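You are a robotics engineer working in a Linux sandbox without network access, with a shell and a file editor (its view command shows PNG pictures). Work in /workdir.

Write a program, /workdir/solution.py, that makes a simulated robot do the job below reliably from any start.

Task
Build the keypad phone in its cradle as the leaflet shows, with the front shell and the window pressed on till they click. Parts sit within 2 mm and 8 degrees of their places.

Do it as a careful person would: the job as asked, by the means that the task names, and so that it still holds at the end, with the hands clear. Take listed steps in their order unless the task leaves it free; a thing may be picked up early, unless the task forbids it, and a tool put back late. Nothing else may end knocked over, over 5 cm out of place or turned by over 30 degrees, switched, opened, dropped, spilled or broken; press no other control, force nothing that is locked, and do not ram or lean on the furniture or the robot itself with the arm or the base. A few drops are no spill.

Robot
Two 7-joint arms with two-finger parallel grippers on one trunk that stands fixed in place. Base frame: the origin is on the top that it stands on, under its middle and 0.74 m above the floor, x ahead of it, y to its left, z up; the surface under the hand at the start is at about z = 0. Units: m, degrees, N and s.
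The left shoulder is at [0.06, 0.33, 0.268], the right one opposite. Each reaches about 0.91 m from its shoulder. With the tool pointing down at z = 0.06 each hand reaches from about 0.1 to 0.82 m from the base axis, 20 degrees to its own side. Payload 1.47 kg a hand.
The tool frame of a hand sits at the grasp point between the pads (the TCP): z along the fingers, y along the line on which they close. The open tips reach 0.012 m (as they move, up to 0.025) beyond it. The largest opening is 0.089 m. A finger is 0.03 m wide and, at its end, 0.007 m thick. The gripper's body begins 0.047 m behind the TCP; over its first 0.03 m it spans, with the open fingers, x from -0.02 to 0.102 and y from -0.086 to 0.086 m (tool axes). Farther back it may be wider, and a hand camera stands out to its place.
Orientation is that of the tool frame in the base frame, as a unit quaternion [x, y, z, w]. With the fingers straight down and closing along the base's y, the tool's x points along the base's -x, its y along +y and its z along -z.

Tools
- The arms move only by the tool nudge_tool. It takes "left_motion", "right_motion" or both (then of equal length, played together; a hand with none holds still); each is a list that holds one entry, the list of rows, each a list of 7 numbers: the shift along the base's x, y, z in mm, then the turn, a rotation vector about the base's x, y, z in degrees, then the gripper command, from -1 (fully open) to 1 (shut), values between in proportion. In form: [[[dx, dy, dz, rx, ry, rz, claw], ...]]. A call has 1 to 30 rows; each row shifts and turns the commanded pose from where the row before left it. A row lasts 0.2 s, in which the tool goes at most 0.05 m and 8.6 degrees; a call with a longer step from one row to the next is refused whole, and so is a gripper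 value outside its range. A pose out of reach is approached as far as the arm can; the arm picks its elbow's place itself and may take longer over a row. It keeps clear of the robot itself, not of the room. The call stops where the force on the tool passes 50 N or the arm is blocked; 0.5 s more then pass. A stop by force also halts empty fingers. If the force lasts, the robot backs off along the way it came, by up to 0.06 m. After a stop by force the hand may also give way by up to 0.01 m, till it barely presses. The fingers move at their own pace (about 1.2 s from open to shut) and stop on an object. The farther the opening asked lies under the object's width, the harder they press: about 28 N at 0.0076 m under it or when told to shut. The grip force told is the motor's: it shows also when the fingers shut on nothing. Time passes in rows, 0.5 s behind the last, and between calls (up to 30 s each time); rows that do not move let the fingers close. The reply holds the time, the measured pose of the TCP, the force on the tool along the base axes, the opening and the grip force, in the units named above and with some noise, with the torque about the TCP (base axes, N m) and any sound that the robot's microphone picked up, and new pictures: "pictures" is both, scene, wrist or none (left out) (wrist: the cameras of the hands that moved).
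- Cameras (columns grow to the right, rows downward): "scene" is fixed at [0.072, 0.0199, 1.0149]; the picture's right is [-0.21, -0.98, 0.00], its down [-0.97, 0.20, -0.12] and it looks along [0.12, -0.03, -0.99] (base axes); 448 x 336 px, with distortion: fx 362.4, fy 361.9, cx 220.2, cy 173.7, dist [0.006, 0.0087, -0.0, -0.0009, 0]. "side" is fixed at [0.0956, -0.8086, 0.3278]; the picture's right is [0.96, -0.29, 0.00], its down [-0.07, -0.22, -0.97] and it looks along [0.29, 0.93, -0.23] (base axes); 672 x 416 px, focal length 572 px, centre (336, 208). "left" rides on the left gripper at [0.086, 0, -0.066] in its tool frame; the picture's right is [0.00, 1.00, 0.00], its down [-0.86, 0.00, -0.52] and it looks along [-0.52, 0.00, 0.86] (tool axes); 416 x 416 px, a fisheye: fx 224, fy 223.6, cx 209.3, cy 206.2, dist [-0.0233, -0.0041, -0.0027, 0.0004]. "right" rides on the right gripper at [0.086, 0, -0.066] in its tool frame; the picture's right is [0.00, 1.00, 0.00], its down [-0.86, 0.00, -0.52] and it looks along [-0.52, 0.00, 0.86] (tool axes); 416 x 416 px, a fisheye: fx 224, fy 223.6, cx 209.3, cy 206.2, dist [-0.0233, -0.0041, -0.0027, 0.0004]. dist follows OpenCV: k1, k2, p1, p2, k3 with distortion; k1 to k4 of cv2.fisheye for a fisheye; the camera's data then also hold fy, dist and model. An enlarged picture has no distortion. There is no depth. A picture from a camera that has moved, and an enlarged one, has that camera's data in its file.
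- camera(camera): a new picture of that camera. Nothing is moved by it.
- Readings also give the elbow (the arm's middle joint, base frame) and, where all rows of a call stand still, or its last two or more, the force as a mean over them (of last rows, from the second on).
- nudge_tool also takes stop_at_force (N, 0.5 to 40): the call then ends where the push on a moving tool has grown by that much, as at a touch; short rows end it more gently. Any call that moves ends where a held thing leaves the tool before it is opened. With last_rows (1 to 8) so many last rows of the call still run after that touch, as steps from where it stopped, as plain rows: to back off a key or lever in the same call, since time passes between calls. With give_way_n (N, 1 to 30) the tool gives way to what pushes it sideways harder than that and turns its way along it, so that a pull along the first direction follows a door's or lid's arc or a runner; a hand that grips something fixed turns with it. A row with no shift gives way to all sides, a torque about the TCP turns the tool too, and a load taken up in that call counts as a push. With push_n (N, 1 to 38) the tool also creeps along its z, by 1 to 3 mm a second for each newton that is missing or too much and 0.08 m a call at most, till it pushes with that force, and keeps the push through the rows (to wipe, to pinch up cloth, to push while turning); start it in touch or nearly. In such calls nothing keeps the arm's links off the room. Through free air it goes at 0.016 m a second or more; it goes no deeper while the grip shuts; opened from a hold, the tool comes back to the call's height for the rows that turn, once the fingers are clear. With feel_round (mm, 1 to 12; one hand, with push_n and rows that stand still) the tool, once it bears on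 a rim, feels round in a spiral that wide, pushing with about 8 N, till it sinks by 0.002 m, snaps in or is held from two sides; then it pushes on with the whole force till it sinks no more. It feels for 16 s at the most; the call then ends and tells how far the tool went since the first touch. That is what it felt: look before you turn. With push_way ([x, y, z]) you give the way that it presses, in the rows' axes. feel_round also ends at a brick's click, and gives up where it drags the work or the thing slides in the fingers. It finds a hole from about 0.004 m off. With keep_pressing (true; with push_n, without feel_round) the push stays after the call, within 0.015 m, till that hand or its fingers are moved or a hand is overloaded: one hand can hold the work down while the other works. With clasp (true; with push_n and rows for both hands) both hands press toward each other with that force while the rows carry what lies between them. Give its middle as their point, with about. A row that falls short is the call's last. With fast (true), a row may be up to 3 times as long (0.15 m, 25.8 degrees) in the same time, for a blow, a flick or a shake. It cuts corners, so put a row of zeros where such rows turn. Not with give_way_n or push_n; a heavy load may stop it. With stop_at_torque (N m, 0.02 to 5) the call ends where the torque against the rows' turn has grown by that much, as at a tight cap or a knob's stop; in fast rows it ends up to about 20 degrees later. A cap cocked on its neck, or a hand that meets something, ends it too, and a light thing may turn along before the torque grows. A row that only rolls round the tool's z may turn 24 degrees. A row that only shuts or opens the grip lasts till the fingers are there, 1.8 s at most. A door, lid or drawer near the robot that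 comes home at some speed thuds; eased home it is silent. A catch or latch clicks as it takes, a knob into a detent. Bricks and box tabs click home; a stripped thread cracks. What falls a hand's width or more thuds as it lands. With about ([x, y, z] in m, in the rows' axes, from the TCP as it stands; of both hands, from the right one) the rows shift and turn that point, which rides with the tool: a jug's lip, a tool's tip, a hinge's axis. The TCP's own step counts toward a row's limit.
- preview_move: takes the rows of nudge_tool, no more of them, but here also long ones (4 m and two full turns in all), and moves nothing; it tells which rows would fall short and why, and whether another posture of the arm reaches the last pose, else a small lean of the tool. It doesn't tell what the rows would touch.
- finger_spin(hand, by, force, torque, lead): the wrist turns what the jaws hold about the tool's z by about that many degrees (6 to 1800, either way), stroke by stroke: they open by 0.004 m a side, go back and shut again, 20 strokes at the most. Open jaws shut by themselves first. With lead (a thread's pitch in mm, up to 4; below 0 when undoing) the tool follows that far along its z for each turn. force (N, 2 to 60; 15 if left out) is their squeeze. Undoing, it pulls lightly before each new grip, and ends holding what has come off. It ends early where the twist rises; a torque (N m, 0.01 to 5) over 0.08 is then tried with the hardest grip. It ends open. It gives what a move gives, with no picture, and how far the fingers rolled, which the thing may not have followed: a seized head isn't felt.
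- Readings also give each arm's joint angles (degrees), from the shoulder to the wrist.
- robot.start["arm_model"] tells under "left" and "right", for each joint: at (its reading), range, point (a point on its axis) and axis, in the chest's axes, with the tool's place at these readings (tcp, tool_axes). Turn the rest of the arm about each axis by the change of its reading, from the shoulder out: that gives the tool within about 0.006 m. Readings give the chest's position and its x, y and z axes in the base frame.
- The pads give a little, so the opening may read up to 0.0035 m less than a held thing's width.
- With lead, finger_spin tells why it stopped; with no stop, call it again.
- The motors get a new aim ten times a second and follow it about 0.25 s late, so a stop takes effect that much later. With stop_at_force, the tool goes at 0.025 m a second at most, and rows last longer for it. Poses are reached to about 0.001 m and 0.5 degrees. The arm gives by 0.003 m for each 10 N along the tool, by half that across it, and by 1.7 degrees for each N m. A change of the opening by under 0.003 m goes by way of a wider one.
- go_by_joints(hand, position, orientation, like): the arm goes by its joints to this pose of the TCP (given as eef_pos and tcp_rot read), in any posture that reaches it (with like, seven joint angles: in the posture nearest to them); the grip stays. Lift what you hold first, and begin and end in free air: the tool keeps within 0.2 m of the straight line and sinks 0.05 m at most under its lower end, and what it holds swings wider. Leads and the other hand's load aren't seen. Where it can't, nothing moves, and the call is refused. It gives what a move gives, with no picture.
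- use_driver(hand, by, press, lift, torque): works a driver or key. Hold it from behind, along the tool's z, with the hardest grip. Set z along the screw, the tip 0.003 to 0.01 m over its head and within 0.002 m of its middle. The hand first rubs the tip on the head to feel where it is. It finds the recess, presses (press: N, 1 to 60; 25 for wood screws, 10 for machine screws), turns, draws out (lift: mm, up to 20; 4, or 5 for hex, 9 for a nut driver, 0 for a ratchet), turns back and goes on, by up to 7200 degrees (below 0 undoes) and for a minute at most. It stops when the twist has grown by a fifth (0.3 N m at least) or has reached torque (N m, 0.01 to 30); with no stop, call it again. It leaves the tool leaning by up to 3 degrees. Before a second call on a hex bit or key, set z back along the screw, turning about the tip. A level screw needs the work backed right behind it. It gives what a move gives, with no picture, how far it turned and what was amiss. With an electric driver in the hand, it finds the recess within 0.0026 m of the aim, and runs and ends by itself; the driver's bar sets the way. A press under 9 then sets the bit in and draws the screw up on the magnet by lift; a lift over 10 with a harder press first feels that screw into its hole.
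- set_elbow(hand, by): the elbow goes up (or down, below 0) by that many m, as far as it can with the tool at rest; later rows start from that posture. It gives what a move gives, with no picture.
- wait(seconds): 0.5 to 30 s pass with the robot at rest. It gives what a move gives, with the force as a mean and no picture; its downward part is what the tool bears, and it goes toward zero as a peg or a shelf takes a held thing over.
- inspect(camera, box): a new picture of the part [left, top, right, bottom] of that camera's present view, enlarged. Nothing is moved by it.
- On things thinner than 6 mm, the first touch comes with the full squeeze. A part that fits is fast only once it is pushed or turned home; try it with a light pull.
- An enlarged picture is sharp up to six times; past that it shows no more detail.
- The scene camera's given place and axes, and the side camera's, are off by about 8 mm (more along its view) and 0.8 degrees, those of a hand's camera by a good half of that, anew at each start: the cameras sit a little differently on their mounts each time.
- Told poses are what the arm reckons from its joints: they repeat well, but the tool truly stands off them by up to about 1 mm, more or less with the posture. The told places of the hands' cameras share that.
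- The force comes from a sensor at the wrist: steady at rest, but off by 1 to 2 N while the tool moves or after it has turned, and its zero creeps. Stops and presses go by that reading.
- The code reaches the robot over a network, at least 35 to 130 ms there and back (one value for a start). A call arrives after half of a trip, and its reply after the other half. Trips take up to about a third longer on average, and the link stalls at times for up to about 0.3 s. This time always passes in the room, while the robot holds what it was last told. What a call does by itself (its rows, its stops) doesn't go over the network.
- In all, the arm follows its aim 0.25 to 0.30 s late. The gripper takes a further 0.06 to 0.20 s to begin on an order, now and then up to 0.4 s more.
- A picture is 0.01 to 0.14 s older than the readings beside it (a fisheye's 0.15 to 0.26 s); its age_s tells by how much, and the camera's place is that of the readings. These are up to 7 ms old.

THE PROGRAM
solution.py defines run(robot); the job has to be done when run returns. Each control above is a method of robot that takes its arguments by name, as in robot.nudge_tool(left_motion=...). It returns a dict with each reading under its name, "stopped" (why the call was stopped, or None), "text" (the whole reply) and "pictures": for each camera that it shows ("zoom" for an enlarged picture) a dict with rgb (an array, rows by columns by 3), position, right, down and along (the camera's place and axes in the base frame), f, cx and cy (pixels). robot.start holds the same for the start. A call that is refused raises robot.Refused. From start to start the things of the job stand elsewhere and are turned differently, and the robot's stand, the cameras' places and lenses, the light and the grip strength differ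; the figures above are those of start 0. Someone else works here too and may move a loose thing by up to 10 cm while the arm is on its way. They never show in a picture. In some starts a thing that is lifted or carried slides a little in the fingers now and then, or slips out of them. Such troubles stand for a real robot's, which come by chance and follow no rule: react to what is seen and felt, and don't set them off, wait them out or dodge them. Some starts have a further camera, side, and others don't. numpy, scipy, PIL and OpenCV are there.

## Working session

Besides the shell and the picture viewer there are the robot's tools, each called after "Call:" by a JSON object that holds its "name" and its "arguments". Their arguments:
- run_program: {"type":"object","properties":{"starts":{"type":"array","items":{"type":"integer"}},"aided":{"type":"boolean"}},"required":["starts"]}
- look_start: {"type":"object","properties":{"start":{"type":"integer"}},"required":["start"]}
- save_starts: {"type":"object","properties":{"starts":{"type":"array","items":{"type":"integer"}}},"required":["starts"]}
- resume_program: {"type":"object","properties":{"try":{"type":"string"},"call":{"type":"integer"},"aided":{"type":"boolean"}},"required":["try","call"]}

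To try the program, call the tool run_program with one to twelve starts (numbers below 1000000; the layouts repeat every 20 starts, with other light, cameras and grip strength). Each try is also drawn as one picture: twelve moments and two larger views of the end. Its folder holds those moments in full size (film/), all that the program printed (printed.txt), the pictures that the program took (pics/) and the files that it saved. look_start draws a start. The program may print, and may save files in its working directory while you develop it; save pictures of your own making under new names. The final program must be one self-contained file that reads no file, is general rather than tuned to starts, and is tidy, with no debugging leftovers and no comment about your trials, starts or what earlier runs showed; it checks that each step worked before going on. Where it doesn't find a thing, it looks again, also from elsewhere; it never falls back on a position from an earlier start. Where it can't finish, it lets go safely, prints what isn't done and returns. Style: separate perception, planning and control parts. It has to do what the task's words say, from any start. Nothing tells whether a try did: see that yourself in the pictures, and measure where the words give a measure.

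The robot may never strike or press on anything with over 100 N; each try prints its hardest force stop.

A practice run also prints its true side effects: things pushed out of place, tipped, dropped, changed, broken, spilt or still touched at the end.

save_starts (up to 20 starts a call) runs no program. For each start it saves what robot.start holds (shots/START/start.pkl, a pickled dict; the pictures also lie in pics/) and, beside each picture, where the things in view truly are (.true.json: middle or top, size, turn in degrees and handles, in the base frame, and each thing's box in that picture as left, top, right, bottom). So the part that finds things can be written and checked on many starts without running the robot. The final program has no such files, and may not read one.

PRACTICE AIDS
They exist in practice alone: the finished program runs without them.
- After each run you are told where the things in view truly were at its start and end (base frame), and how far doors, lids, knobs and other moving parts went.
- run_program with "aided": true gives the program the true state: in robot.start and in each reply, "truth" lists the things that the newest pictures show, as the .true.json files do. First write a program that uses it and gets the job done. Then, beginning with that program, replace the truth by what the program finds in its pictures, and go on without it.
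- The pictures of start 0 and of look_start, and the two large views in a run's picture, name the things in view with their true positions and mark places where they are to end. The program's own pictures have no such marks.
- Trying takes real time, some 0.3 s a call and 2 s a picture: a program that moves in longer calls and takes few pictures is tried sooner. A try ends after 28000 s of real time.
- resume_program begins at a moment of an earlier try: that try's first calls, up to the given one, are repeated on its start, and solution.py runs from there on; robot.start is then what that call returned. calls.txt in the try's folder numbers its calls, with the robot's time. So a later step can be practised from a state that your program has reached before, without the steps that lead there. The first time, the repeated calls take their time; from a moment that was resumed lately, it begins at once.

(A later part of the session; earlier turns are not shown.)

```bash
cd /workdir && cat src/00_head.py src/10_geometry.py src/20_models.py src/25_catalogue.py
```

```text
"""Builds the keypad phone in its cradle, in the order of the leaflet."""

import functools
import itertools
from dataclasses import dataclass

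import cv2
import numpy as np
from scipy.spatial.transform import Rotation
# --------------------------------------------------------------------------------------
# Geometry. Lengths are in mm, angles in degrees, poses are 4 x 4 matrices.
# --------------------------------------------------------------------------------------

X, Y, Z = np.eye(3)


def unit(v):
    return v / np.maximum(np.linalg.norm(v, axis=-1, keepdims=True), 1e-12)


def angle_between(a, b):
    return np.degrees(np.arccos(np.clip(unit(a) @ unit(b), -1, 1)))


def wrap(angle, period=360.0):
    return (angle + period / 2) % period - period / 2


def pose(position=(0, 0, 0), rotvec=(0, 0, 0)):
    T = np.eye(4)
    T[:3, :3] = cv2.Rodrigues(np.radians(np.asarray(rotvec, float)))[0]
    T[:3, 3] = position
    return T


def frame(position, axes):
    return pose(position, Rotation.from_matrix(np.transpose(axes)).as_rotvec(degrees=True))


def turn(axis, angle):
    return pose(rotvec=axis * angle)


def flat(x, y, z, yaw=0.0):
    return pose((x, y, z), Z * yaw)


def moved(T, shift):
    return pose(shift) @ T


def inverse(T):
    return np.linalg.inv(T)


def apply(T, points):
    return np.asarray(points, float) @ T[:3, :3].T + T[:3, 3]


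def yaw_of(T):
    return np.degrees(np.arctan2(T[1, 0] - T[0, 1], T[0, 0] + T[1, 1]))


def tilt_of(T):
    return angle_between(T[:3, 2], Z)


def difference(goal, now):
    """The shift and the rotation vector, in base axes, that take `now` to `goal`."""
    rotation = Rotation.from_matrix(goal[:3, :3] @ now[:3, :3].T)
    return np.r_[goal[:3, 3] - now[:3, 3], rotation.as_rotvec(degrees=True)]


def stepped(T, step):
    """The pose T after a shift and a turn about its own origin, both in base axes."""
    result = pose(rotvec=step[3:]) @ T
    result[:3, 3] = T[:3, 3] + step[:3]
    return result


def grid(centre, half, step):
    """Points of a square about the centre, indexed by their steps along x and y."""
    ticks = np.arange(-round(half / step), round(half / step) + 1) * step
    return np.stack(np.meshgrid(ticks, ticks, indexing="ij"), axis=-1) + np.asarray(centre)[:2]


FINGERS_DOWN = turn(Y, 180)
# --------------------------------------------------------------------------------------
# What the things look like. Each is a set of rounded rectangles in its own frame, whose
# origin is the middle of its underside.
# --------------------------------------------------------------------------------------

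# Colour contrasts by which the two sides of an edge differ.
LIGHT, RED, YELLOW, GREEN = unit(np.array([[1, 1, 1], [1, -1, 0], [1, 0, -1], [-1, 1, 0]]))
DARK, BLUE, ANY = -LIGHT, -YELLOW, np.zeros(3)


@dataclass
class Shape:
    """A print, a body or an opening.

    `profile` lists (widening, height) for the rims that may form its outline in a picture,
    the top one first. `cue` is how its inside differs from its outside; with none, its
    outline is not used. `keep` selects the stretches of the outline that exist.
    """
    centre: tuple
    size: tuple
    radius: float
    profile: list
    colour: tuple = None
    cue: np.ndarray = None
    opening: bool = False
    keep: object = None

    def distance(self, points):
        """How far the points lie outside the shape, seen from above."""
        d = np.abs(points[..., :2] - self.centre) - np.array(self.size) / 2 + self.radius
        return np.linalg.norm(np.maximum(d, 0), axis=-1) + np.minimum(d.max(-1), 0) - self.radius

    def outline(self, spacing):
        """Points along the outline and the outward normals there."""
        core = np.array(self.size) / 2 - self.radius
        points, normals = [], []
        for side in range(4):
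            angle = side * np.pi / 2
            normal = np.round([np.cos(angle), np.sin(angle)])
            along = np.array([-normal[1], normal[0]])
            half = core[1 - side % 2] - (0.35 if self.radius < 0.5 else 0)
            count = int(np.ceil(2 * half / spacing))
            for k in range(count):
                points.append(normal * (core + self.radius) + along * half * ((2 * k + 1) / count - 1))
                normals.append(normal)
            count = int(np.ceil(self.radius * np.pi / 2 / spacing)) if self.radius >= 1.4 else 0
            for arc in angle + (np.arange(count) + 0.5) / max(count, 1) * np.pi / 2:
                normals.append(np.array([np.cos(arc), np.sin(arc)]))
                points.append((normal + along) * core + normals[-1] * self.radius)
        points, normals = np.array(points) + self.centre, np.array(normals)
        kept = self.keep(*points.T) if self.keep else slice(None)
        return points[kept], normals[kept]


class Model:
    """A thing's size and looks, with its edges and colours laid out as sample points.

    `solids` is what fingers coming from above can meet of it, where that is more than a box.
    """

    def __init__(self, name, size, shapes, symmetry=360, solids=()):
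        self.name, self.size, self.shapes, self.symmetry = name, np.array(size, float), shapes, symmetry
        self.radius = np.hypot(*self.size[:2]) / 2
        self.top = Z * self.size[2]
        self.corners = np.array(list(itertools.product((-0.5, 0.5), (-0.5, 0.5), (0, 1)))) * self.size
        self.solids = [Shape((0, 0), size[:2], 1, at(size[2])), *solids]

        rims, normals, cues = [], [], []
        for shape in (s for s in shapes if s.cue is not None):
            points, outward = shape.outline(max(0.5, np.sqrt(self.radius) / 5))
            profile = (shape.profile * 2)[:2]
            rims.append(np.stack([np.c_[points + outward * wider, np.full(len(points), z)]
                                  for wider, z in profile], axis=1))
            sign = -1 if shape.opening else 1
            normals.append(np.c_[sign * outward, np.zeros(len(points))])
            cues.append(np.tile(sign * shape.cue, (len(points), 1)))
        self.rims, self.normals, self.cues = map(np.concatenate, (rims, normals, cues))

        spots = grid((0, 0), self.radius, self.radius / 20).reshape(-1, 2)
        spots = spots[shapes[0].distance(spots) < 0]
        self.spots, self.tints = np.c_[spots, np.full(len(spots), size[2])], self.paint(spots, self.radius / 20)

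    def paint(self, points, blur):
        """The thing's colours at these points of its top."""
        colours = np.zeros((*points.shape[:-1], 3)) + self.shapes[0].colour
        for shape in (s for s in self.shapes if s.colour):
            cover = np.clip(0.5 - shape.distance(points) / blur, 0, 1)[..., None]
            colours += cover * (shape.colour - colours)
        return colours


def at(*heights):
    """The profile of a shape with upright sides."""
    return [(0, z) for z in heights]


CREAM, MAROON, CHARCOAL, GOLD = (165, 160, 147), (100, 45, 56), (48, 46, 45), (180, 138, 48)
TABLE = (100, 110, 111)
GREY_ON_MAROON = unit(np.array([-0.3, 1, 0.3]))

CRADLE_SIZE = (156, 72, 12)
LEAFLET_SIZE, LEAFLET_SLOPE = (323, 420), 55
FLOOR, RIBS, RIM, POSTS, PINS = 1.45, 3.45, 3.95, 7.35, 11.6      # heights in the back shell
POST_PLACES = [(x, y) for x in (-50.3, 50.3) for y in (-16.85, 16.85)]
SHELL_POCKETS = [((44, -7.5), (13, 6.4)), ((44, 7.5), (9, 9)), ((24, 0), (14, 22)),
                 ((-49.5, 0), (7, 22)), ((-15, 0), (53, 34))]
BOARD_POCKETS = [((48.7, 0), (6, 14)), ((21.55, 0), (41, 35)), ((-25, 0), (43, 37))]


def ribs(pockets, wider, profile, cue):
    """The ribs round pockets; those of the long pockets leave the middle of each side open."""
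    return [Shape(centre, np.add(size, wider), 0, profile, cue=cue,
                  keep=(lambda x, y, middle=centre[0]: abs(x - middle) > 14) if size[0] > 30 else None)
            for centre, size in pockets]


BACK_SHELL = Model("back shell", (112, 47, RIM), [
    Shape((0, 0), (150, 66), 2, at(0), CREAM),
    Shape((0, 0), (112.3, 47.15), 6.2, at(RIM), MAROON, RED),
    Shape((0, 0), (109.6, 44.45), 4.9, at(RIM), cue=-X),
    *ribs(SHELL_POCKETS, 3.3, at(RIBS), GREY_ON_MAROON),
    *[Shape(place, (4.7, 4.7), 2.35, at(POSTS), cue=LIGHT) for place in POST_PLACES]],
    solids=[Shape((0, 0), CRADLE_SIZE[:2], 1, at(0)), Shape((0, 0), (120, 56), 0, at(3.5)),
            *[Shape(place, (4.7, 4.7), 2.35, at(POSTS)) for place in POST_PLACES],
            *[Shape(place, (2.6, 2.6), 1.3, at(PINS)) for place in POST_PLACES if place[1] > 0]])

MOTOR = Model("vibration motor", (13, 6.4, 5), [
    Shape((0, 0), (13, 6.4), 1.2, at(5, 0), (35, 65, 105), -X),
    Shape((0, 0), (6.95, 3.55), 0, at(5), (140, 140, 132), X)], symmetry=180)

CAMERA = Model("camera module", (9, 9, 5), [
    Shape((0, 0), (9, 9), 1.2, at(5), (120, 118, 112)),
    Shape((0, 0), (8, 8), 0.6, at(5), (160, 96, 32), YELLOW),
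    Shape((0, 0), (4.05, 4.05), 0, at(5), CHARCOAL, -X)], symmetry=90)

LOUDSPEAKER = Model("loudspeaker", (14, 22, 5), [
    Shape((0, 0), (14.05, 22.05), 2.2, at(4.7, 0), CHARCOAL, DARK),
    Shape((0, 0), (9.65, 16.8), 4.3, at(5), (145, 141, 133), LIGHT),
    Shape((0, 0), (5.75, 11.6), 2.8, at(5), (97, 95, 91), DARK)], symmetry=180)

ANTENNA = Model("antenna block", (7, 22, 5), [
    Shape((0, 0), (6.9, 21.9), 1.2, at(5), (165, 160, 147), LIGHT),
    *[Shape((0, 4 * k), (5, 1.6), 0, at(5), GOLD, -Z) for k in range(-2, 3)]], symmetry=180)

BATTERY = Model("battery", (53, 34, 5), [
    Shape((0, 0), (52.8, 33.8), 1.6, at(5), (160, 157, 147), LIGHT),
    Shape((-11, 10.5), (24, 4.5), 0, at(5), (100, 104, 108)),
    Shape((-7.5, 0), (31, 3), 0, at(5), (110, 108, 102)),
    Shape((22.4, 0), (6.8, 32.7), 0, at(5), (35, 35, 35), DARK),
    *[Shape((23.2, -4.5 * k), (4.5, 3.2), 0, at(5), (150, 118, 45), X) for k in range(3)]])

MAIN_BOARD = Model("main board", (106, 42, 1), [
    Shape((0, 0), (106, 41.9), 0, at(1, 0), (48, 80, 56), DARK),
    *[Shape((-41.6 + 7 * i, 11.5 * j), (4.6, 4.6), 2.3, at(1.1), GOLD, X) for i in range(5) for j in (-1, 0, 1)],
    *ribs(BOARD_POCKETS, 2.7, at(2.5, 1), X),
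    *[Shape((x, 16.85), (3.2, 3.2), 1.6, at(1), cue=-GREEN) for x in (-50.25, 50.25)]],
    solids=[Shape((0, 0), (106, 40), 0, at(2.5))])

EARPIECE = Model("earpiece", (6, 14, 4), [
    Shape((0, 0), (6, 14.05), 1.55, at(4, 0), (160, 118, 38), YELLOW),
    Shape((0, 0), (2.7, 9.15), 0, at(4), CHARCOAL, -X)], symmetry=180)

DISPLAY = Model("display", (41, 35, 4), [
    Shape((0, 0), (40.7, 34.85), 0, at(4), (180, 176, 166), LIGHT),
    Shape((2, 0), (34.55, 31.55), 0, at(4), (40, 47, 50), DARK),
    Shape((-18.3, 0), (3.6, 21), 0, at(4), (185, 115, 30), -Z)])

KEY_MAT = Model("key mat", (39, 33, 7), [
    Shape((0, 0), (43, 37), 3, at(2), (135, 131, 122)),
    Shape((0, 0), (39, 33), 2.1, at(7, 2.15), (70, 68, 66), DARK),
    Shape((12.7, 0), (11.85, 11), 0, at(7), (150, 144, 132), LIGHT),
    Shape((12.7, 0), (5.25, 5.25), 0, at(7), (62, 60, 57), DARK),
    Shape((9.4, 11.15), (5.55, 9.4), 0, at(7), (80, 142, 84), Y),
    Shape((9.4, -11.15), (5.55, 9.4), 0, at(7), (155, 58, 50), X)],
    solids=[Shape((0, 0), (43, 37), 3, at(2))])

FRONT_SHELL = Model("front shell", (112, 47, 10.2), [
    Shape((0, 0), (112, 46.85), 6.3, at(10.2, 0), (52, 49, 47), DARK),
    Shape((-25, 0), (40.9, 34.8), 0, at(10.2, 8.9), (115, 111, 100), LIGHT, opening=True),
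    Shape((23.3, 0), (35.7, 32), 0, at(10.2, 8.9), (110, 106, 96), LIGHT, opening=True),
    Shape((22.1, 0), (47.15, 41.15), 0, at(11.5, 10.2), cue=RED),
    Shape((49.9, 0), (1.9, 12.3), 0, at(10.2), (160, 157, 150), LIGHT)])

WINDOW = Model("display window", (44, 38, 2), [
    Shape((0, 0), (44.1, 38.1), 3, at(2), (170, 167, 160), ANY),
    Shape((0, 0), (39.15, 33.15), 0, at(2), (98, 104, 99), DARK)], symmetry=180)

PARTS_BOARDS = [Model("parts board", (170, length, 5), [
    Shape((0, 0), (200, length + 30), 6, at(0), TABLE),
    Shape((0, 0), (170, length), 6, at(5), CREAM, YELLOW)], symmetry=180) for length in (170, 190)]

# The leaflet's steps in their order: each part, what it goes onto, and its place there.
SEATS = {CAMERA: (BACK_SHELL, (44, 7.5, FLOOR)),
         MOTOR: (BACK_SHELL, (44, -7.5, FLOOR)),
         LOUDSPEAKER: (BACK_SHELL, (24, 0, FLOOR)),
         ANTENNA: (BACK_SHELL, (-49.5, 0, FLOOR)),
         BATTERY: (BACK_SHELL, (-15, 0, FLOOR)),
         MAIN_BOARD: (BACK_SHELL, (0, 0, POSTS)),
         EARPIECE: (MAIN_BOARD, (48.7, 0, 1)),
         DISPLAY: (MAIN_BOARD, (21.55, 0, 1)),
         KEY_MAT: (MAIN_BOARD, (-25, 0, 1)),
         FRONT_SHELL: (BACK_SHELL, (0, 0, RIM)),
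         WINDOW: (FRONT_SHELL, (22.1, 0, 10.2))}
```

```bash
cd /workdir && cat src/60_hand.py src/70_job.py dev/t1.py dev/log.py
```

```text
# --------------------------------------------------------------------------------------
# Control: one hand
# --------------------------------------------------------------------------------------

class Mishap(Exception):
    """A step went wrong, and may be tried again."""


class Hand:
    """Moves one arm, works its fingers and takes pictures with its camera."""

    def __init__(self, robot, side, arm, room):
        self.robot, self.side, self.arm, self.room = robot, side, arm, room
        self.reply, self.lens = robot.start, robot.start["pictures"][side]
        self.aim, self.asked_opening, self.steady = self.tool, FULL_OPENING, False
        camera = frame(1000 * np.array(self.lens["position"]), [self.lens[k] for k in ("right", "down", "along")])
        self.mount = inverse(self.tool) @ camera
        self.phone = None           # the back shell's pose as this arm reckons it

    @property
    def tool(self):
        return pose(1000 * np.array(self.reply[self.side + "_eef_pos"]),
                    Rotation.from_quat(self.reply[self.side + "_tcp_rot"]).as_rotvec(degrees=True))

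    @property
    def joints(self):
        return np.array(self.reply[self.side + "_joint angles"], float)

    @property
    def opening(self):
        return 1000 * self.reply[self.side + "_opening"]

    @property
    def holding(self):
        return self.opening > self.asked_opening + 0.5 and self.reply[self.side + "_finger_force"] > 3

    def play(self, steps, **options):
        """Runs rows of shifts and turns. Returns why they were cut short, if they were."""
        claw = float(np.clip(1 - 2 * self.asked_opening / FULL_OPENING, -1, 1))
        rows = [[*map(float, step), claw] for step in steps]
        self.reply, self.steady = self.robot.nudge_tool(**{self.side + "_motion": [rows]}, **options), False
        if self.reply["stopped"]:
            self.aim = self.tool
        return self.reply["stopped"]

    def move(self, goal, step=8.0, **options):
        """Goes a short way in a straight line. Returns why it was cut short, if it was."""
        way, self.aim = difference(goal, self.aim), goal
        rows = min(int(max(np.linalg.norm(way[:3]) / step, np.linalg.norm(way[3:]) / 5)) + 1, 30)
        return self.play([way / rows] * rows, **options)

    def feel(self, goal, force=3.0):
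        """Goes slowly toward the goal, and tells whether it touched something on the way."""
        return bool(self.move(goal, step=1.0, stop_at_force=force))

    def settle(self, goal, within):
        """Comes to rest at the goal, `within` so much along each base axis.

        The arm ignores tiny steps, so each correction goes with a little hop.
        """
        hop = np.r_[2 * Z, 0, 0, 0]
        for attempt in range(7):
            error = difference(goal, self.tool)
            if np.linalg.norm(error[:3] / within) < 1 + 0.15 * attempt or self.play([0.7 * error + hop, -hop], stop_at_force=4):
                break
        self.aim = goal

    def set_opening(self, opening):
        self.asked_opening = max(opening, 0)
        self.play([np.zeros(6)] * 3)

    def rise(self):
        """Goes straight up to where the hand can travel."""
        if self.tool[2, 3] < LOWEST_TRAVEL + 2:
            self.move(moved(self.aim, Z * (LOWEST_TRAVEL + 5 - self.aim[2, 3])))

    def posture(self, goal, opening=None):
        return self.room.posture(self.arm, goal, opening or self.opening)

    def swing(self, goal, joints):
        try:
            self.reply = self.robot.go_by_joints(
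                hand=self.side, position=(goal[:3, 3] / 1000).tolist(), like=joints.tolist(),
                orientation=Rotation.from_matrix(goal[:3, :3]).as_quat().tolist())
        except self.robot.Refused as refusal:
            raise Mishap(f"the {self.side} arm refused a move: {refusal}") from refusal
        self.aim, self.steady = goal, False
        if self.reply["stopped"]:
            self.aim = self.tool
            raise Mishap(f"the {self.side} arm was stopped: {self.reply['stopped']}")

    def travel(self, goal):
        """Goes anywhere through free air, by the arm's joints."""
        stops = self.room.route(self.arm, self.joints, goal, self.opening)
        if stops is None:
            raise Mishap(f"the {self.side} arm has no clear way")
        for stop in stops:
            self.swing(*stop)

    def park(self):
        self.rise()
        self.travel(self.room.parking(self.arm))

    def view(self, centre, radius):
        """An enlarged picture of what lies within the radius of the centre."""
        if not self.steady:
            self.reply, self.steady = self.robot.wait(seconds=0.5), True
        camera = self.tool @ self.mount
        circle = [apply(flat(*centre, yaw), radius * X) for yaw in range(0, 360, 30)]
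        box = fisheye_box(self.lens, apply(inverse(camera), circle))
        view = View(self.robot.inspect(camera=self.side, box=box)["pictures"]["zoom"], camera)
        for body in hand_outlines(self.opening):
            view.hide(apply(self.tool, body))
        return view
# --------------------------------------------------------------------------------------
# Control: the job
# --------------------------------------------------------------------------------------

LOOK_OPENING = 60
SQUEEZE = 4.5               # how far under a part's width the fingers are told to close


class Job:
    """Keeps track of where everything is, and takes the leaflet's steps."""

    def __init__(self, robot):
        chest = frame(1000 * np.array(robot.start["chest position"]), robot.start["chest axes"])
        arms = {side: Arm(robot.start["arm_model"][side], chest) for side in ("left", "right")}
        self.room = Room(list(arms.values()))
        self.hands = [Hand(robot, side, arm, self.room) for side, arm in arms.items()]
        self.active = None
        self.lying = {}                              # what lies about, in the base frame
        self.built = {BACK_SHELL: np.eye(4)}         # what sits in the phone, in the phone's frame

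    def use(self, hand):
        """Makes way for the hand: only one is over the table at a time."""
        if self.active not in (None, hand):
            self.active.park()
        self.active = hand
        return hand

    def things(self, hand, without=None):
        known = {**self.lying, **{model: hand.phone @ T for model, T in self.built.items()}}
        return {model: T for model, T in known.items() if model is not without}

    def seat(self, hand, model):
        base, place = SEATS[model]
        return hand.phone @ self.built[base] @ pose(place)

    def by_distance(self, point):
        """The hands, the one better placed for work at the point first."""
        return sorted(self.hands, key=lambda hand: abs(np.linalg.norm(point[:2] - hand.arm.shoulder[:2]) - 380)
                      - 80 * (hand is self.active))

    def look(self, hand, target, radius, **how):
        """Takes the hand to where it sees the target, and returns the view."""
        self.use(hand).rise()
        goal = self.room.viewpoint(hand.arm, hand.tool, target, LOOK_OPENING, **how)
        if goal is None:
            raise Mishap(f"the {hand.side} hand cannot get a look at {target.round()}")
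        if hand.asked_opening != LOOK_OPENING:
            hand.set_opening(LOOK_OPENING)
        hand.travel(goal)
        return hand.view(target, radius)

    def sight(self, target, radius, **how):
        """A view of the target from whichever hand can get one, or None."""
        for hand in self.by_distance(target):
            if self.room.viewpoint(hand.arm, hand.tool, target, LOOK_OPENING, **how) is not None:
                return self.look(hand, target, radius, **how)
        return None

    def find_cradle(self):
        for y in (0, 300, -300, 150, -150, 450):
            target = np.array([290, y, CRADLE_SIZE[2]])
            view = self.sight(target, 240, distance=330, slant=5)
            score, rough = search(view, BACK_SHELL, target, 220)[0]
            print("cradle", score, rough[:3, 3], yaw_of(rough))
            if score > 0.7:
                view = self.sight(rough[:3, 3], 90, distance=200, slant=15)
                rough = search(view, BACK_SHELL, rough[:3, 3], 25)[0][1]
                fits = [fit([view], BACK_SHELL, rough @ turn(Z, yaw), (20, 20, 5, 0, 0, 5), 3) for yaw in (0, 180)]
                supports = [edge_support([view], BACK_SHELL, T) for T in fits]
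                print("cradle", supports, [yaw_of(T) for T in fits])
                if max(supports) > 0.5:
                    T = fits[np.argmax(supports)]
                    return flat(*T[:2, 3], CRADLE_SIZE[2], yaw_of(T))
        raise Mishap("the cradle with the back shell is nowhere to be seen")

    def survey(self):
        shell = self.lying[BACK_SHELL] = self.find_cradle()
        score, self.room.leaflet = find_leaflet(self.sight(shell[:3, 3] + (200, 0, 0), 340, distance=420, slant=10), shell)
        print("leaflet", score, self.room.leaflet[:3, 3], yaw_of(self.room.leaflet))
        for hand in self.by_distance(shell[:3, 3]):
            self.calibrate(hand)
        for side in (1, -1) if self.active.side == "left" else (-1, 1):
            self.sight(np.array([310, shell[1, 3] + side * 220, 0]), 230, distance=330, slant=5)
            for x, y in ((130, 340), (300, 340), (470, 340), (470, 170), (300, 170), (130, 170)):
                self.sight(np.array([x, shell[1, 3] + side * y, 0]), 110, distance=250, slant=12)
        for x in (130, 300, 470):
            self.sight(np.array([x, shell[1, 3], 0]), 110, distance=250, slant=12)

    def calibrate(self, hand):
        """Finds how the hand's camera sits, and where the back shell is as this arm reckons."""
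        shell = self.lying[BACK_SHELL]
        self.use(hand).set_opening(FULL_OPENING)
        goals = [shell @ flat(0, 0, 58, yaw) @ FINGERS_DOWN @ pose(-ahead * X)
                 for yaw, ahead in ((0, 10), (90, 0), (90, 90), (180, 10), (270, 0), (270, 90))]
        views, tools = [], []
        for goal in sorted((T for T in goals if hand.posture(T) is not None), key=lambda T: hand.posture(T)[6]):
            hand.travel(goal)
            views.append(hand.view(shell[:3, 3], 68))
            tools.append(hand.tool)
        mount, phone, support = calibrate(views, tools, hand.mount, shell)
        print("calibrated", hand.side, len(views), support, difference(mount, hand.mount), difference(phone, shell))
        if support < 0.5:
            raise Mishap("the views of the back shell do not agree")

        hand.set_opening(4)
        floor = [shell @ flat(-15, 0, FLOOR + tip_reach(4), yaw) @ FINGERS_DOWN for yaw in (0, 180)]
        floor = max((T for T in floor if hand.posture(T) is not None), key=lambda T: hand.posture(T)[6])
        floor[:2, 3] += phone[:2, 3] - shell[:2, 3]
        hand.travel(moved(floor, 25 * Z))
        hand.move(moved(floor, 4 * Z), stop_at_force=3)
        if not hand.feel(moved(floor, -4 * Z)):
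            raise Mishap("the fingers did not touch the back shell")
        height = hand.tool[2, 3] - tip_reach(4) - FLOOR
        print("touch", height)
        hand.mount, hand.phone = moved(mount, Z * (phone[2, 3] - height)), flat(*phone[:2, 3], height, yaw_of(phone))
        hand.rise()

    def measure(self, hand, model, near):
        """The pose of a part that is close to the pose `near`, from two views, or None."""
        target, views = apply(near, model.top), []
        views.append(self.look(hand, target, model.radius + 10, slant=-12))
        score, rough = search(views[0], model, near[:3, 3], 10)[0]
        views.append(self.look(hand, apply(rough, model.top), model.radius + 8, earlier=views, slant=33))
        T, support = measure(views, model, rough)
        print("measured", model.name, hand.side, round(score, 2), round(support, 2), T[:3, 3], round(yaw_of(T), 1), round(tilt_of(T), 1))
        if tilt_of(T) < max(2.0, 50 / model.radius):
            T = fit(views, model, flat(*(apply(T, model.top) - model.top), yaw_of(T)), (20, 20, 20, 0, 0, 20), 0.5)
        return T if support > 0.5 else None

    def plan(self, model):
        """The hand and the grasp with which to take the part."""
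        T, choices = self.lying[model], []
        for rank, hand in enumerate(self.by_distance(T[:3, 3])):
            others = self.things(hand, without=model)
            for grasp in grasps(model, T, others, self.seat(hand, model), others):
                places = [T] if grasp.goal is None else [T, grasp.goal]
                if all(hand.posture(moved(place @ grasp.tool, lift * Z), grasp.opening) is not None
                       for place in places for lift in (0, 40)):
                    choices.append((grasp.cost + rank, hand, grasp))
                    break
        if not choices:
            raise Mishap(f"no hand can take the {model.name} where it lies")
        return min(choices, key=lambda choice: choice[0])[1:]

    def pick(self, hand, model, grasp):
        """Takes the part up, and returns its pose in the tool's frame."""
        goal = self.lying[model] @ grasp.tool
        hand.set_opening(grasp.opening)
        hand.travel(moved(goal, Z * (LOWEST_TRAVEL + 5 - goal[2, 3])))
        hand.move(moved(goal, 6 * Z), stop_at_force=3)
        hand.settle(moved(goal, 6 * Z), (0.7, 0.7, 1))
        touched = hand.feel(goal)
        if not touched:
            hand.settle(goal, (2, 2, 0.35))
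        held = inverse(hand.tool) @ self.lying[model]
        hand.set_opening(grasp.width - SQUEEZE)
        print("pick", touched, difference(hand.tool, goal), hand.opening, hand.reply[hand.side + "_finger_force"], hand.reply[hand.side + "_ft_force"])
        hand.rise()
        if not hand.holding:
            raise Mishap(f"the {model.name} did not stay in the fingers")
        return moved(held, -Y * apply(held, model.top)[1])

    def set_aside(self, hand, model, grasp, held):
        """Lays the held part on a free piece of the table, to take it anew."""
        now = hand.tool
        lowest = min(apply(now @ held, model.corners)[:, 2].min(), apply(now, finger_sweep(0, grasp.opening))[:, 2].min())
        foot = np.r_[apply(now @ held, model.top)[:2], lowest]
        places = free_places(model, self.things(hand, without=model), self.room, hand.phone[:3, 3])
        for place, yaw in itertools.product(places, (0, 60, -60, 120, -120, 180)):
            goal = flat(*place, yaw) @ moved(now, -foot)
            if all(hand.posture(T) is not None for T in (goal, moved(goal, 45 * Z))):
                break
        else:
            goal = self.lying[model] @ inverse(held)
        hand.travel(moved(goal, Z * (LOWEST_TRAVEL + 5 - goal[2, 3])))
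        hand.move(moved(goal, 6 * Z), stop_at_force=3) or hand.feel(moved(goal, -3 * Z))
        T = hand.tool @ held
        self.lying[model] = flat(*T[:2, 3], 0, yaw_of(T))
        hand.set_opening(grasp.opening + 4)
        hand.rise()

    def insert(self, hand, model, grasp, held):
        """Sets the held part into its seat and lets go."""
        goal = grasp.goal @ inverse(held)
        hand.travel(moved(goal, Z * max(LOWEST_TRAVEL + 5 - goal[2, 3], 18)))
        view = hand.view(apply(hand.tool @ held, model.top), model.radius + 5)
        if not hand.holding:
            raise Mishap(f"the {model.name} slipped out of the fingers")
        seen = fit([view], model, hand.tool @ held, (3, 3, 0.02, 0.2, 0.2, 3), 2)
        print("in hand", difference(inverse(hand.tool) @ seen, held), edge_support([view], model, seen), difference(inverse(hand.tool) @ fit([view], model, seen, FREE, 0.5), held))
        held = inverse(hand.tool) @ seen
        goal = grasp.goal @ inverse(held)
        above, slack = {FRONT_SHELL: (13, 2.5), MAIN_BOARD: (6.5, 2), WINDOW: (4, 1)}.get(model, (4, 0.7))
        for offset in ((0, 0), (0.9, 0), (-0.9, 0), (0, 0.8), (0, -0.8), (0, 0)):
            aim = moved(goal, np.r_[goal[:2, :2] @ offset, 0])
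            over = moved(aim, (above + grasp.drop) * Z)
            hand.move(over, stop_at_force=4)
            hand.settle(over, (0.3, 0.3, 2))
            print("settled", difference(hand.tool, goal))
            touched = hand.feel(moved(aim, -1.5 * Z))
            print("down", offset, touched, difference(hand.tool, goal), grasp.drop, hand.reply[hand.side + "_ft_force"])
            if hand.tool[2, 3] - goal[2, 3] < grasp.drop + slack:
                break
        self.lying[model] = grasp.goal
        hand.set_opening(grasp.width + ROOM_TO_RELEASE)
        hand.rise()

    def press(self, hand, model):
        opening = 37 if model is FRONT_SHELL else 20
        hand.set_opening(opening)
        for x in (0, -35, 35) if model is FRONT_SHELL else (0,):
            goals = [self.seat(hand, model) @ flat(x, 0, model.size[2] + tip_reach(opening), yaw) @ FINGERS_DOWN for yaw in (0, 180)]
            goal = min((T for T in goals if hand.posture(T) is not None), key=lambda T: abs(hand.posture(T)[6] - hand.joints[6]))
            hand.travel(moved(goal, 14 * Z))
            hand.move(moved(goal, 6 * Z), stop_at_force=3)
            for force in (3, 10, 20, 30):
                hand.feel(moved(goal, -12 * Z), force)
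                print("press", x, force, difference(hand.tool, goal), hand.reply[hand.side + "_ft_force"])
            hand.rise()

    def install(self, model):
        for _ in range(4):
            hand, grasp = self.plan(model)
            T = self.measure(hand, model, self.lying[model])
            if T is None:
                view = self.sight(self.lying[model][:3, 3], 110, distance=250, slant=12)
                score, self.lying[model] = search(view, model, self.lying[model][:3, 3], 110)[0]
                print("refound", score, self.lying[model][:3, 3])
                continue
            self.lying[model] = T
            hand, grasp = self.plan(model)
            print("plan", hand.side, grasp.cost, grasp.width, grasp.drop, apply(inverse(grasp.tool), model.top), 180 - tilt_of(grasp.tool), grasp.goal is not None)
            self.use(hand)
            try:
                held = self.pick(hand, model, grasp)
                if grasp.goal is None:
                    self.set_aside(hand, model, grasp, held)
                    continue
                self.insert(hand, model, grasp, held)
            except Mishap as mishap:
                print(mishap)
                T = hand.tool @ inverse(grasp.tool)
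                self.lying[model] = flat(*T[:2, 3], self.lying[model][2, 3], yaw_of(T))
                continue
            if model in (FRONT_SHELL, WINDOW):
                T = self.measure(hand, model, grasp.goal)
                if T is not None:
                    print("before press", difference(inverse(grasp.goal) @ T, np.eye(4)))
                self.press(hand, model)
            T = self.measure(hand, model, grasp.goal)
            if T is not None:
                print("result", difference(inverse(grasp.goal) @ T, np.eye(4)), tilt_of(T))
            break
        del self.lying[model]
        self.built[model] = inverse(hand.phone) @ self.seat(hand, model)
NAMES={'back shell':BACK_SHELL,'vibration motor':MOTOR,'camera module':CAMERA,'loudspeaker':LOUDSPEAKER,'antenna block':ANTENNA,'grey battery':BATTERY,'earpiece':EARPIECE,'main board':MAIN_BOARD,'front shell':FRONT_SHELL,'display window':WINDOW,'small display':DISPLAY,'key mat':KEY_MAT}
def run(robot):
    try: go(robot)
    finally: save_log()
def go(robot):
    j=Job(robot);t0=time.time()
    for h in j.hands:
        T=j.room.parking(h.arm);h.swing(T,h.arm.joints_for(T))
    truth=robot.start['truth']
    for c in('scene','left','right'): truth=truth+robot.camera(camera=c)['truth']
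    j.survey();print('time',time.time()-t0)
    for o in truth:
        if o['name']=='leaflet': j.room.leaflet=flat(*np.array(o['centre'][:2])*1000,0,o['yaw']+90)@pose((-96.5,0,0))@turn(Y,-55)
        if o['name'] in NAMES: j.lying[NAMES[o['name']]]=flat(*np.array(o['centre'][:2])*1000,o['foot_top_z'][0]*1000,o['yaw'])
        if o['name']=='parts board' and o['size'][0]==0.17 and o['size'][1] in(0.17,0.19): j.lying[PARTS_BOARDS[o['size'][1]>0.18]]=flat(*np.array(o['centre'][:2])*1000,0,o['yaw'])
    print('true leaflet',j.room.leaflet[:3,3],yaw_of(j.room.leaflet))
    for m in SEATS:
        print('=====',m.name,time.time()-t0)
        if m not in j.lying: continue
        try: j.install(m)
        except Mishap as e:
            print('FAIL',m.name,e);j.built[m]=inverse(h.phone)@j.seat(h,m)
import pickle,atexit,time
np.set_printoptions(suppress=True,linewidth=200,precision=2)
LOG=[]
_View=View.__init__
def _vi(self,picture,camera):
    _View(self,picture,camera);self.raw=picture
View.__init__=_vi
_view=Hand.view
def _lv(self,centre,radius):
    v=_view(self,centre,radius)
    v.n=len(LOG)
    LOG.append(dict(pic={k:v.raw[k] for k in('rgb','f','cx','cy')},camera=v.camera,tool=self.tool,opening=self.opening,side=self.side,centre=np.array(centre),radius=radius))
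    print('   [view %d t=%.0f]'%(v.n,self.reply['t']))
    return v
Hand.view=_lv
_play=Hand.play
def _lp(self,steps,**o):
    r=_play(self,steps,**o)
    extra=[l for l in self.reply['text'].split('\n') if not l.startswith(('t:','left','right','chest','stopped'))]
    if extra or (r and 'as was asked' not in r): print('   [',r,extra,[k for k in self.reply if not k.startswith(('left','right','chest','stopped')) and k not in('t','text','pictures')],']')
    return r
Hand.play=_lp
def save_log(): pickle.dump(LOG,open('views.pkl','wb'))
```

```bash
cd /workdir && cat src/30_edges.py src/35_search.py
```

```text
# --------------------------------------------------------------------------------------
# Perception: pictures, and fitting a model's edges to them
# --------------------------------------------------------------------------------------

class View:
    """A picture without distortion and the pose of the camera that took it."""

    def __init__(self, picture, camera):
        self.rgb = cv2.GaussianBlur(picture["rgb"].astype(np.float32), (0, 0), 0.7)
        self.focal = picture["f"]
        self.centre = np.array([picture["cx"], picture["cy"]])
        self.camera = camera
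        self.visible = np.pad(np.ones(np.array(self.rgb.shape[:2]) - 6, np.uint8), 3)

    def hide(self, corners):
        """Leaves out of the picture what lies behind the convex body with these corners."""
        cv2.fillConvexPoly(self.visible, cv2.convexHull(self.project(corners).astype(np.int32)), 0)

    def project(self, points):
        local = (points - self.camera[:3, 3]) @ self.camera[:3, :3]
        return local[..., :2] / np.maximum(local[..., 2:], 1.0) * self.focal + self.centre

    def contains(self, pixels):
        index = np.clip(pixels + 0.5, 0, np.array(self.visible.shape[::-1]) - 1).astype(int)
        return self.visible[index[..., 1], index[..., 0]] > 0

    def colours(self, pixels):
        """The colours at a two-dimensional array of pixels."""
        return cv2.remap(self.rgb, pixels.astype(np.float32), None, cv2.INTER_LINEAR,
                         borderMode=cv2.BORDER_REPLICATE)

    def pixel_size(self, point):
        return max((point - self.camera[:3, 3]) @ self.camera[:3, 2], 1.0) / self.focal


def fisheye_box(lens, points):
    """The box of a hand camera's picture whose enlargement shows the points, given in the camera's frame."""
    slopes = points[:, :2] / points[:, 2:]
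    half = max(np.ptp(slopes, axis=0).max() / 2, 0.16)
    corners = (slopes.min(axis=0) + slopes.max(axis=0)) / 2 + half * np.array([(-1, -1), (-1, 1), (1, -1), (1, 1)])
    angle = np.arctan(np.linalg.norm(corners, axis=1, keepdims=True))
    bent = angle * np.polyval([*lens["dist"][::-1], 1], angle ** 2)
    pixels = unit(corners) * bent * lens["f"] + (lens["cx"], lens["cy"])
    return np.clip(np.sort(pixels, axis=0)[1:3], 0, len(lens["rgb"])).round().astype(int).ravel().tolist()


class Edges:
    """Where a picture shows the edges of a model, within `reach` of where a pose puts them."""

    def __init__(self, view, model, T, reach):
        rims = view.project(apply(T, model.rims))
        top = model.rims[:, 0]
        along = unit(view.project(apply(T, top + 0.1 * np.cross(Z, model.normals))) - rims[:, 0])
        outward = view.project(apply(T, top + 0.1 * model.normals)) - rims[:, 0]
        normals = along[:, ::-1] * [1, -1]
        normals *= np.sign(np.sum(normals * outward, axis=1))[:, None]
        index = np.arange(len(rims))
        outermost = np.argmax(np.sum(rims * normals[:, None], axis=2), axis=1)
        pixels = rims[index, outermost]

        self.scale = view.pixel_size(T[:3, 3])
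        span = max(reach / self.scale, 2.0)
        offsets = np.arange(-np.ceil(span) - 2, np.ceil(span) + 2.1, 0.5)
        profile = view.colours(pixels[:, None] + offsets[:, None] * normals[:, None])
        slope, offsets = profile[:, :-4] - profile[:, 4:], offsets[2:-2]
        contrast = np.where(model.cues.any(axis=1)[:, None],
                            np.einsum("nsc,nc->ns", slope, model.cues), np.linalg.norm(slope, axis=2))
        before, here, after = contrast[:, :-2], contrast[:, 1:-1], contrast[:, 2:]
        offsets = offsets[1:-1]
        peaks = here * ((here >= before) & (here > after))
        best = index, np.argmax(peaks * np.exp(-(offsets / span) ** 2), axis=1)
        bend = np.minimum(before[best] - 2 * here[best] + after[best], -1e-6)
        offset = offsets[best[1]] + 0.25 * (before[best] - after[best]) / bend

        self.in_view = view.contains(pixels)
        self.found = found = self.in_view & (peaks[best] > 4)
        self.view, self.points, self.normals = view, model.rims[index, outermost][found], normals[found]
        self.pixels = (pixels + offset[:, None] * normals)[found]
        self.weights = np.minimum(peaks[best][found] / 20, 1.0)

    def misses(self, T):
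        """How far, in pixels, each edge at the pose T lies from where it was found."""
        return np.sum((self.view.project(apply(T, self.points)) - self.pixels) * self.normals, axis=1)


def robust_solve(misses, start, spread, weights, tolerance):
    """The parameters that make `misses` small, ignoring misses well above `tolerance`.

    Each parameter is expected within its `spread` of zero; one with no spread is fixed.
    """
    x, free = np.array(start, float), np.flatnonzero(spread)
    stiffness = 1 / np.asarray(spread, float)[free] ** 2
    for _ in range(5):
        miss = misses(x)
        jacobian = np.array([misses(x + 0.01 * np.eye(len(x))[k]) - miss for k in free]) / 0.01
        weighted = jacobian * weights / (1 + (miss / tolerance) ** 2) ** 2
        x[free] -= np.linalg.solve(weighted @ jacobian.T + np.diag(stiffness),
                                   weighted @ miss + stiffness * x[free])
    return x


def narrowing(reach):
    """Ever shorter search distances, down to a quarter of a millimetre."""
    return np.geomspace(reach, 0.25, 3 + int(np.log2(max(reach, 0.25) / 0.25)))


def tolerances(edges, reach):
    return np.concatenate([np.full(len(e.weights), max(1.0, 1.2 * reach / e.scale)) for e in edges])


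SLIDING = (20, 20, 0, 0, 0, 20)
FREE = (20, 20, 20, 20, 20, 20)


def fit(views, model, guess, spread=SLIDING, reach=1.5):
    """The pose near `guess` at which the model's edges lie on those in the pictures.

    `spread` tells how far it may shift along and turn about its own axes.
    """
    def varied(x):
        return guess @ pose(model.top + x[:3], x[3:]) @ pose(-model.top)

    x = np.zeros(6)
    for distance in narrowing(reach):
        edges = [Edges(view, model, varied(x), distance) for view in views]
        x = robust_solve(lambda p: np.concatenate([e.misses(varied(p)) for e in edges]), x, spread,
                         np.concatenate([e.weights for e in edges]), tolerances(edges, distance))
    return varied(x)


def edge_support(views, model, T):
    """The share of the model's edges that the pictures show where the pose T puts them."""
    edges = [Edges(view, model, T, 0.6) for view in views]
    hits = sum(np.sum(np.abs(e.misses(T)) < max(0.8, 0.2 / e.scale)) for e in edges)
    return hits / max(sum(e.in_view.sum() for e in edges), 0.3 * len(model.rims))
# --------------------------------------------------------------------------------------
# Perception: finding things by their colours, and measuring where they are
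# --------------------------------------------------------------------------------------

def from_above(view, points, height):
    """What the picture shows at a grid of places on a level plane, and where it shows anything."""
    pixels = view.project(np.dstack([points, np.full(points.shape[:2], height)]))
    return view.colours(pixels), view.contains(pixels)


@functools.cache
def templates(model):
    """The step of the model's templates, and (yaw, pattern, mask) for each way it may be turned."""
    step, outline = max(0.45, model.radius / 28), model.shapes[0]
    places = grid((0, 0), np.hypot(*outline.size) / 2, step)
    result = []
    for yaw in np.arange(0, model.symmetry, 10 if model.radius < 10 else 6):
        points = places @ turn(Z, yaw)[:2, :2]
        mask = outline.distance(points) < 0
        colours = model.paint(points, 2.5 * step)
        pattern = (colours - colours[mask].mean()) * mask[..., None]
        result.append((yaw, np.float32(pattern / np.linalg.norm(pattern)), np.float32(mask)))
    return step, result


def search(view, model, centre, half, count=1):
    """The level poses within `half` of the centre that look most like the model, as (likeness, pose)."""
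    step, patterns = templates(model)
    border = len(patterns[0][2]) // 2
    points = grid(centre, half + border * step, step)
    image, seen = from_above(view, points, centre[2] + model.size[2])
    image[~seen] = image.mean()
    total, squares = image.sum(axis=2), np.square(image).sum(axis=2)
    scores = []
    for _, pattern, mask in patterns:
        area = 3 * mask.sum()
        variance = (cv2.matchTemplate(squares, mask, cv2.TM_CCORR)
                    - cv2.matchTemplate(total, mask, cv2.TM_CCORR) ** 2 / area)
        scores.append(cv2.matchTemplate(image, pattern, cv2.TM_CCORR) / np.sqrt(variance + 25 * area))
    best, turns, points = np.max(scores, axis=0), np.argmax(scores, axis=0), points[border:-border, border:-border]
    found = []
    for _ in range(count):
        peak = np.unravel_index(np.argmax(best), best.shape)
        found.append((best[peak], flat(*points[peak], centre[2], patterns[turns[peak]][0])))
        best[np.linalg.norm(points - points[peak], axis=2) < model.radius] = -1
    return found


def likeness(view, model, T):
    """How well, from -1 to 1, the picture's colours agree with those of the model at the pose T."""
    pixels = view.project(apply(T, model.spots))
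    seen = view.contains(pixels)
    if seen.mean() < 0.3:
        return 0.0
    return np.corrcoef(view.colours(pixels[None])[0, seen].ravel(), model.tints[seen].ravel())[0, 1]


def measure(views, model, level_pose):
    """The full pose of a thing that looks like `level_pose` in the first view, and its edge support."""
    top = apply(level_pose, model.top)
    ray = views[0].camera[:3, 3] - top
    results = []
    for turns in ([0 * Z], [180 * Z], [axis * tilt for axis in (X, Y, -X, -Y) for tilt in (7, 15, 30, 45)]):
        guesses = [max((moved(level_pose, ray / ray[2] * rise) @ pose(model.top, rotvec) @ pose(-model.top)
                        for rise in np.arange(2, 34, 0.5) - top[2]),
                       key=lambda T: sum(likeness(view, model, T) for view in views[1:]))
                   for rotvec in turns]
        guesses.sort(key=lambda T: -sum(likeness(view, model, T) for view in views))
        for guess in guesses[:4]:
            T = fit(views, model, guess, FREE, 1 + model.radius / 20)
            results.append((T, edge_support(views, model, T)))
        if results[-1][1] > 0.8:
            break
    return max(results, key=lambda result: result[1])


def find_leaflet(view, shell):
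    """The pose of the middle of the leaflet's lower edge, with x up its slope and z out of its face."""
    width = LEAFLET_SIZE[1]
    edge = np.array([(0, y, 0) for y in np.linspace(-0.48, 0.48, 24) * width]
                    + [(x, side * width / 2, 0) for side in (-1, 1) for x in np.linspace(10, 130, 8)])
    inward = np.repeat([X, Y, -Y], (24, 8, 8), axis=0)
    paper = unit(np.subtract(CREAM, TABLE)) + 2 * YELLOW
    feet = grid(shell[:2, 3] + (240, 0), 260, 4).reshape(-1, 2)
    feet = np.c_[feet, np.zeros(len(feet))][np.abs(feet[:, 0] - shell[0, 3] - 240) < 130]
    found = []
    for yaw in np.arange(-15, 15.1, 1.5):
        slope = turn(Z, yaw) @ turn(Y, -LEAFLET_SLOPE)
        inside, outside = (view.project(feet[:, None] + apply(slope, edge + by * inward)) for by in (3, -4))
        contrast = np.clip((view.colours(inside) - view.colours(outside)) @ paper, 0, 70)
        scores = np.mean(contrast * view.contains(inside) * view.contains(outside), axis=1)
        found.append((scores.max(), moved(slope, feet[np.argmax(scores)])))
    return max(found, key=lambda result: result[0])


def calibrate(views, tools, mount, shell):
    """The camera's true place on the tool, and the back shell's pose, from views of it all round."""
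    def varied(x):
        return stepped(mount, x[:6]), stepped(shell, x[6:])

    def aim_cameras(x):
        camera_on_tool, T = varied(x)
        for view, tool in zip(views, tools):
            view.camera = tool @ camera_on_tool
        return T

    def corners_in(view, T):
        rough = flat(*search(view, BACK_SHELL, T[:3, 3], 25)[0][1][:3, 3], yaw_of(T))
        return view.project(apply(fit([view], BACK_SHELL, rough, (20, 20, 5, 0, 0, 5), 3), BACK_SHELL.corners))

    def mark_misses(x):
        corners = apply(aim_cameras(x), BACK_SHELL.corners)
        return np.concatenate([view.project(corners) - mark for view, mark in zip(views, marks)]).ravel()

    def edge_misses(x):
        T = aim_cameras(x)
        return np.concatenate([e.misses(T) for e in edges])

    x, spread = np.zeros(12), (10, 10, 0, 1, 1, 1, 20, 20, 20, 0.2, 0.2, 10)
    for _ in range(3):
        T = aim_cameras(x)
        marks = [corners_in(view, T) for view in views]
        for tolerance in (100, 20, 5):
            x = robust_solve(mark_misses, x, spread, 0.02, tolerance)
    for distance in narrowing(0.8):
        T = aim_cameras(x)
        edges = [Edges(view, BACK_SHELL, T, distance) for view in views]
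        x = robust_solve(edge_misses, x, spread, np.concatenate([e.weights for e in edges]), tolerances(edges, distance))
    return *varied(x), edge_support(views, BACK_SHELL, aim_cameras(x))
```

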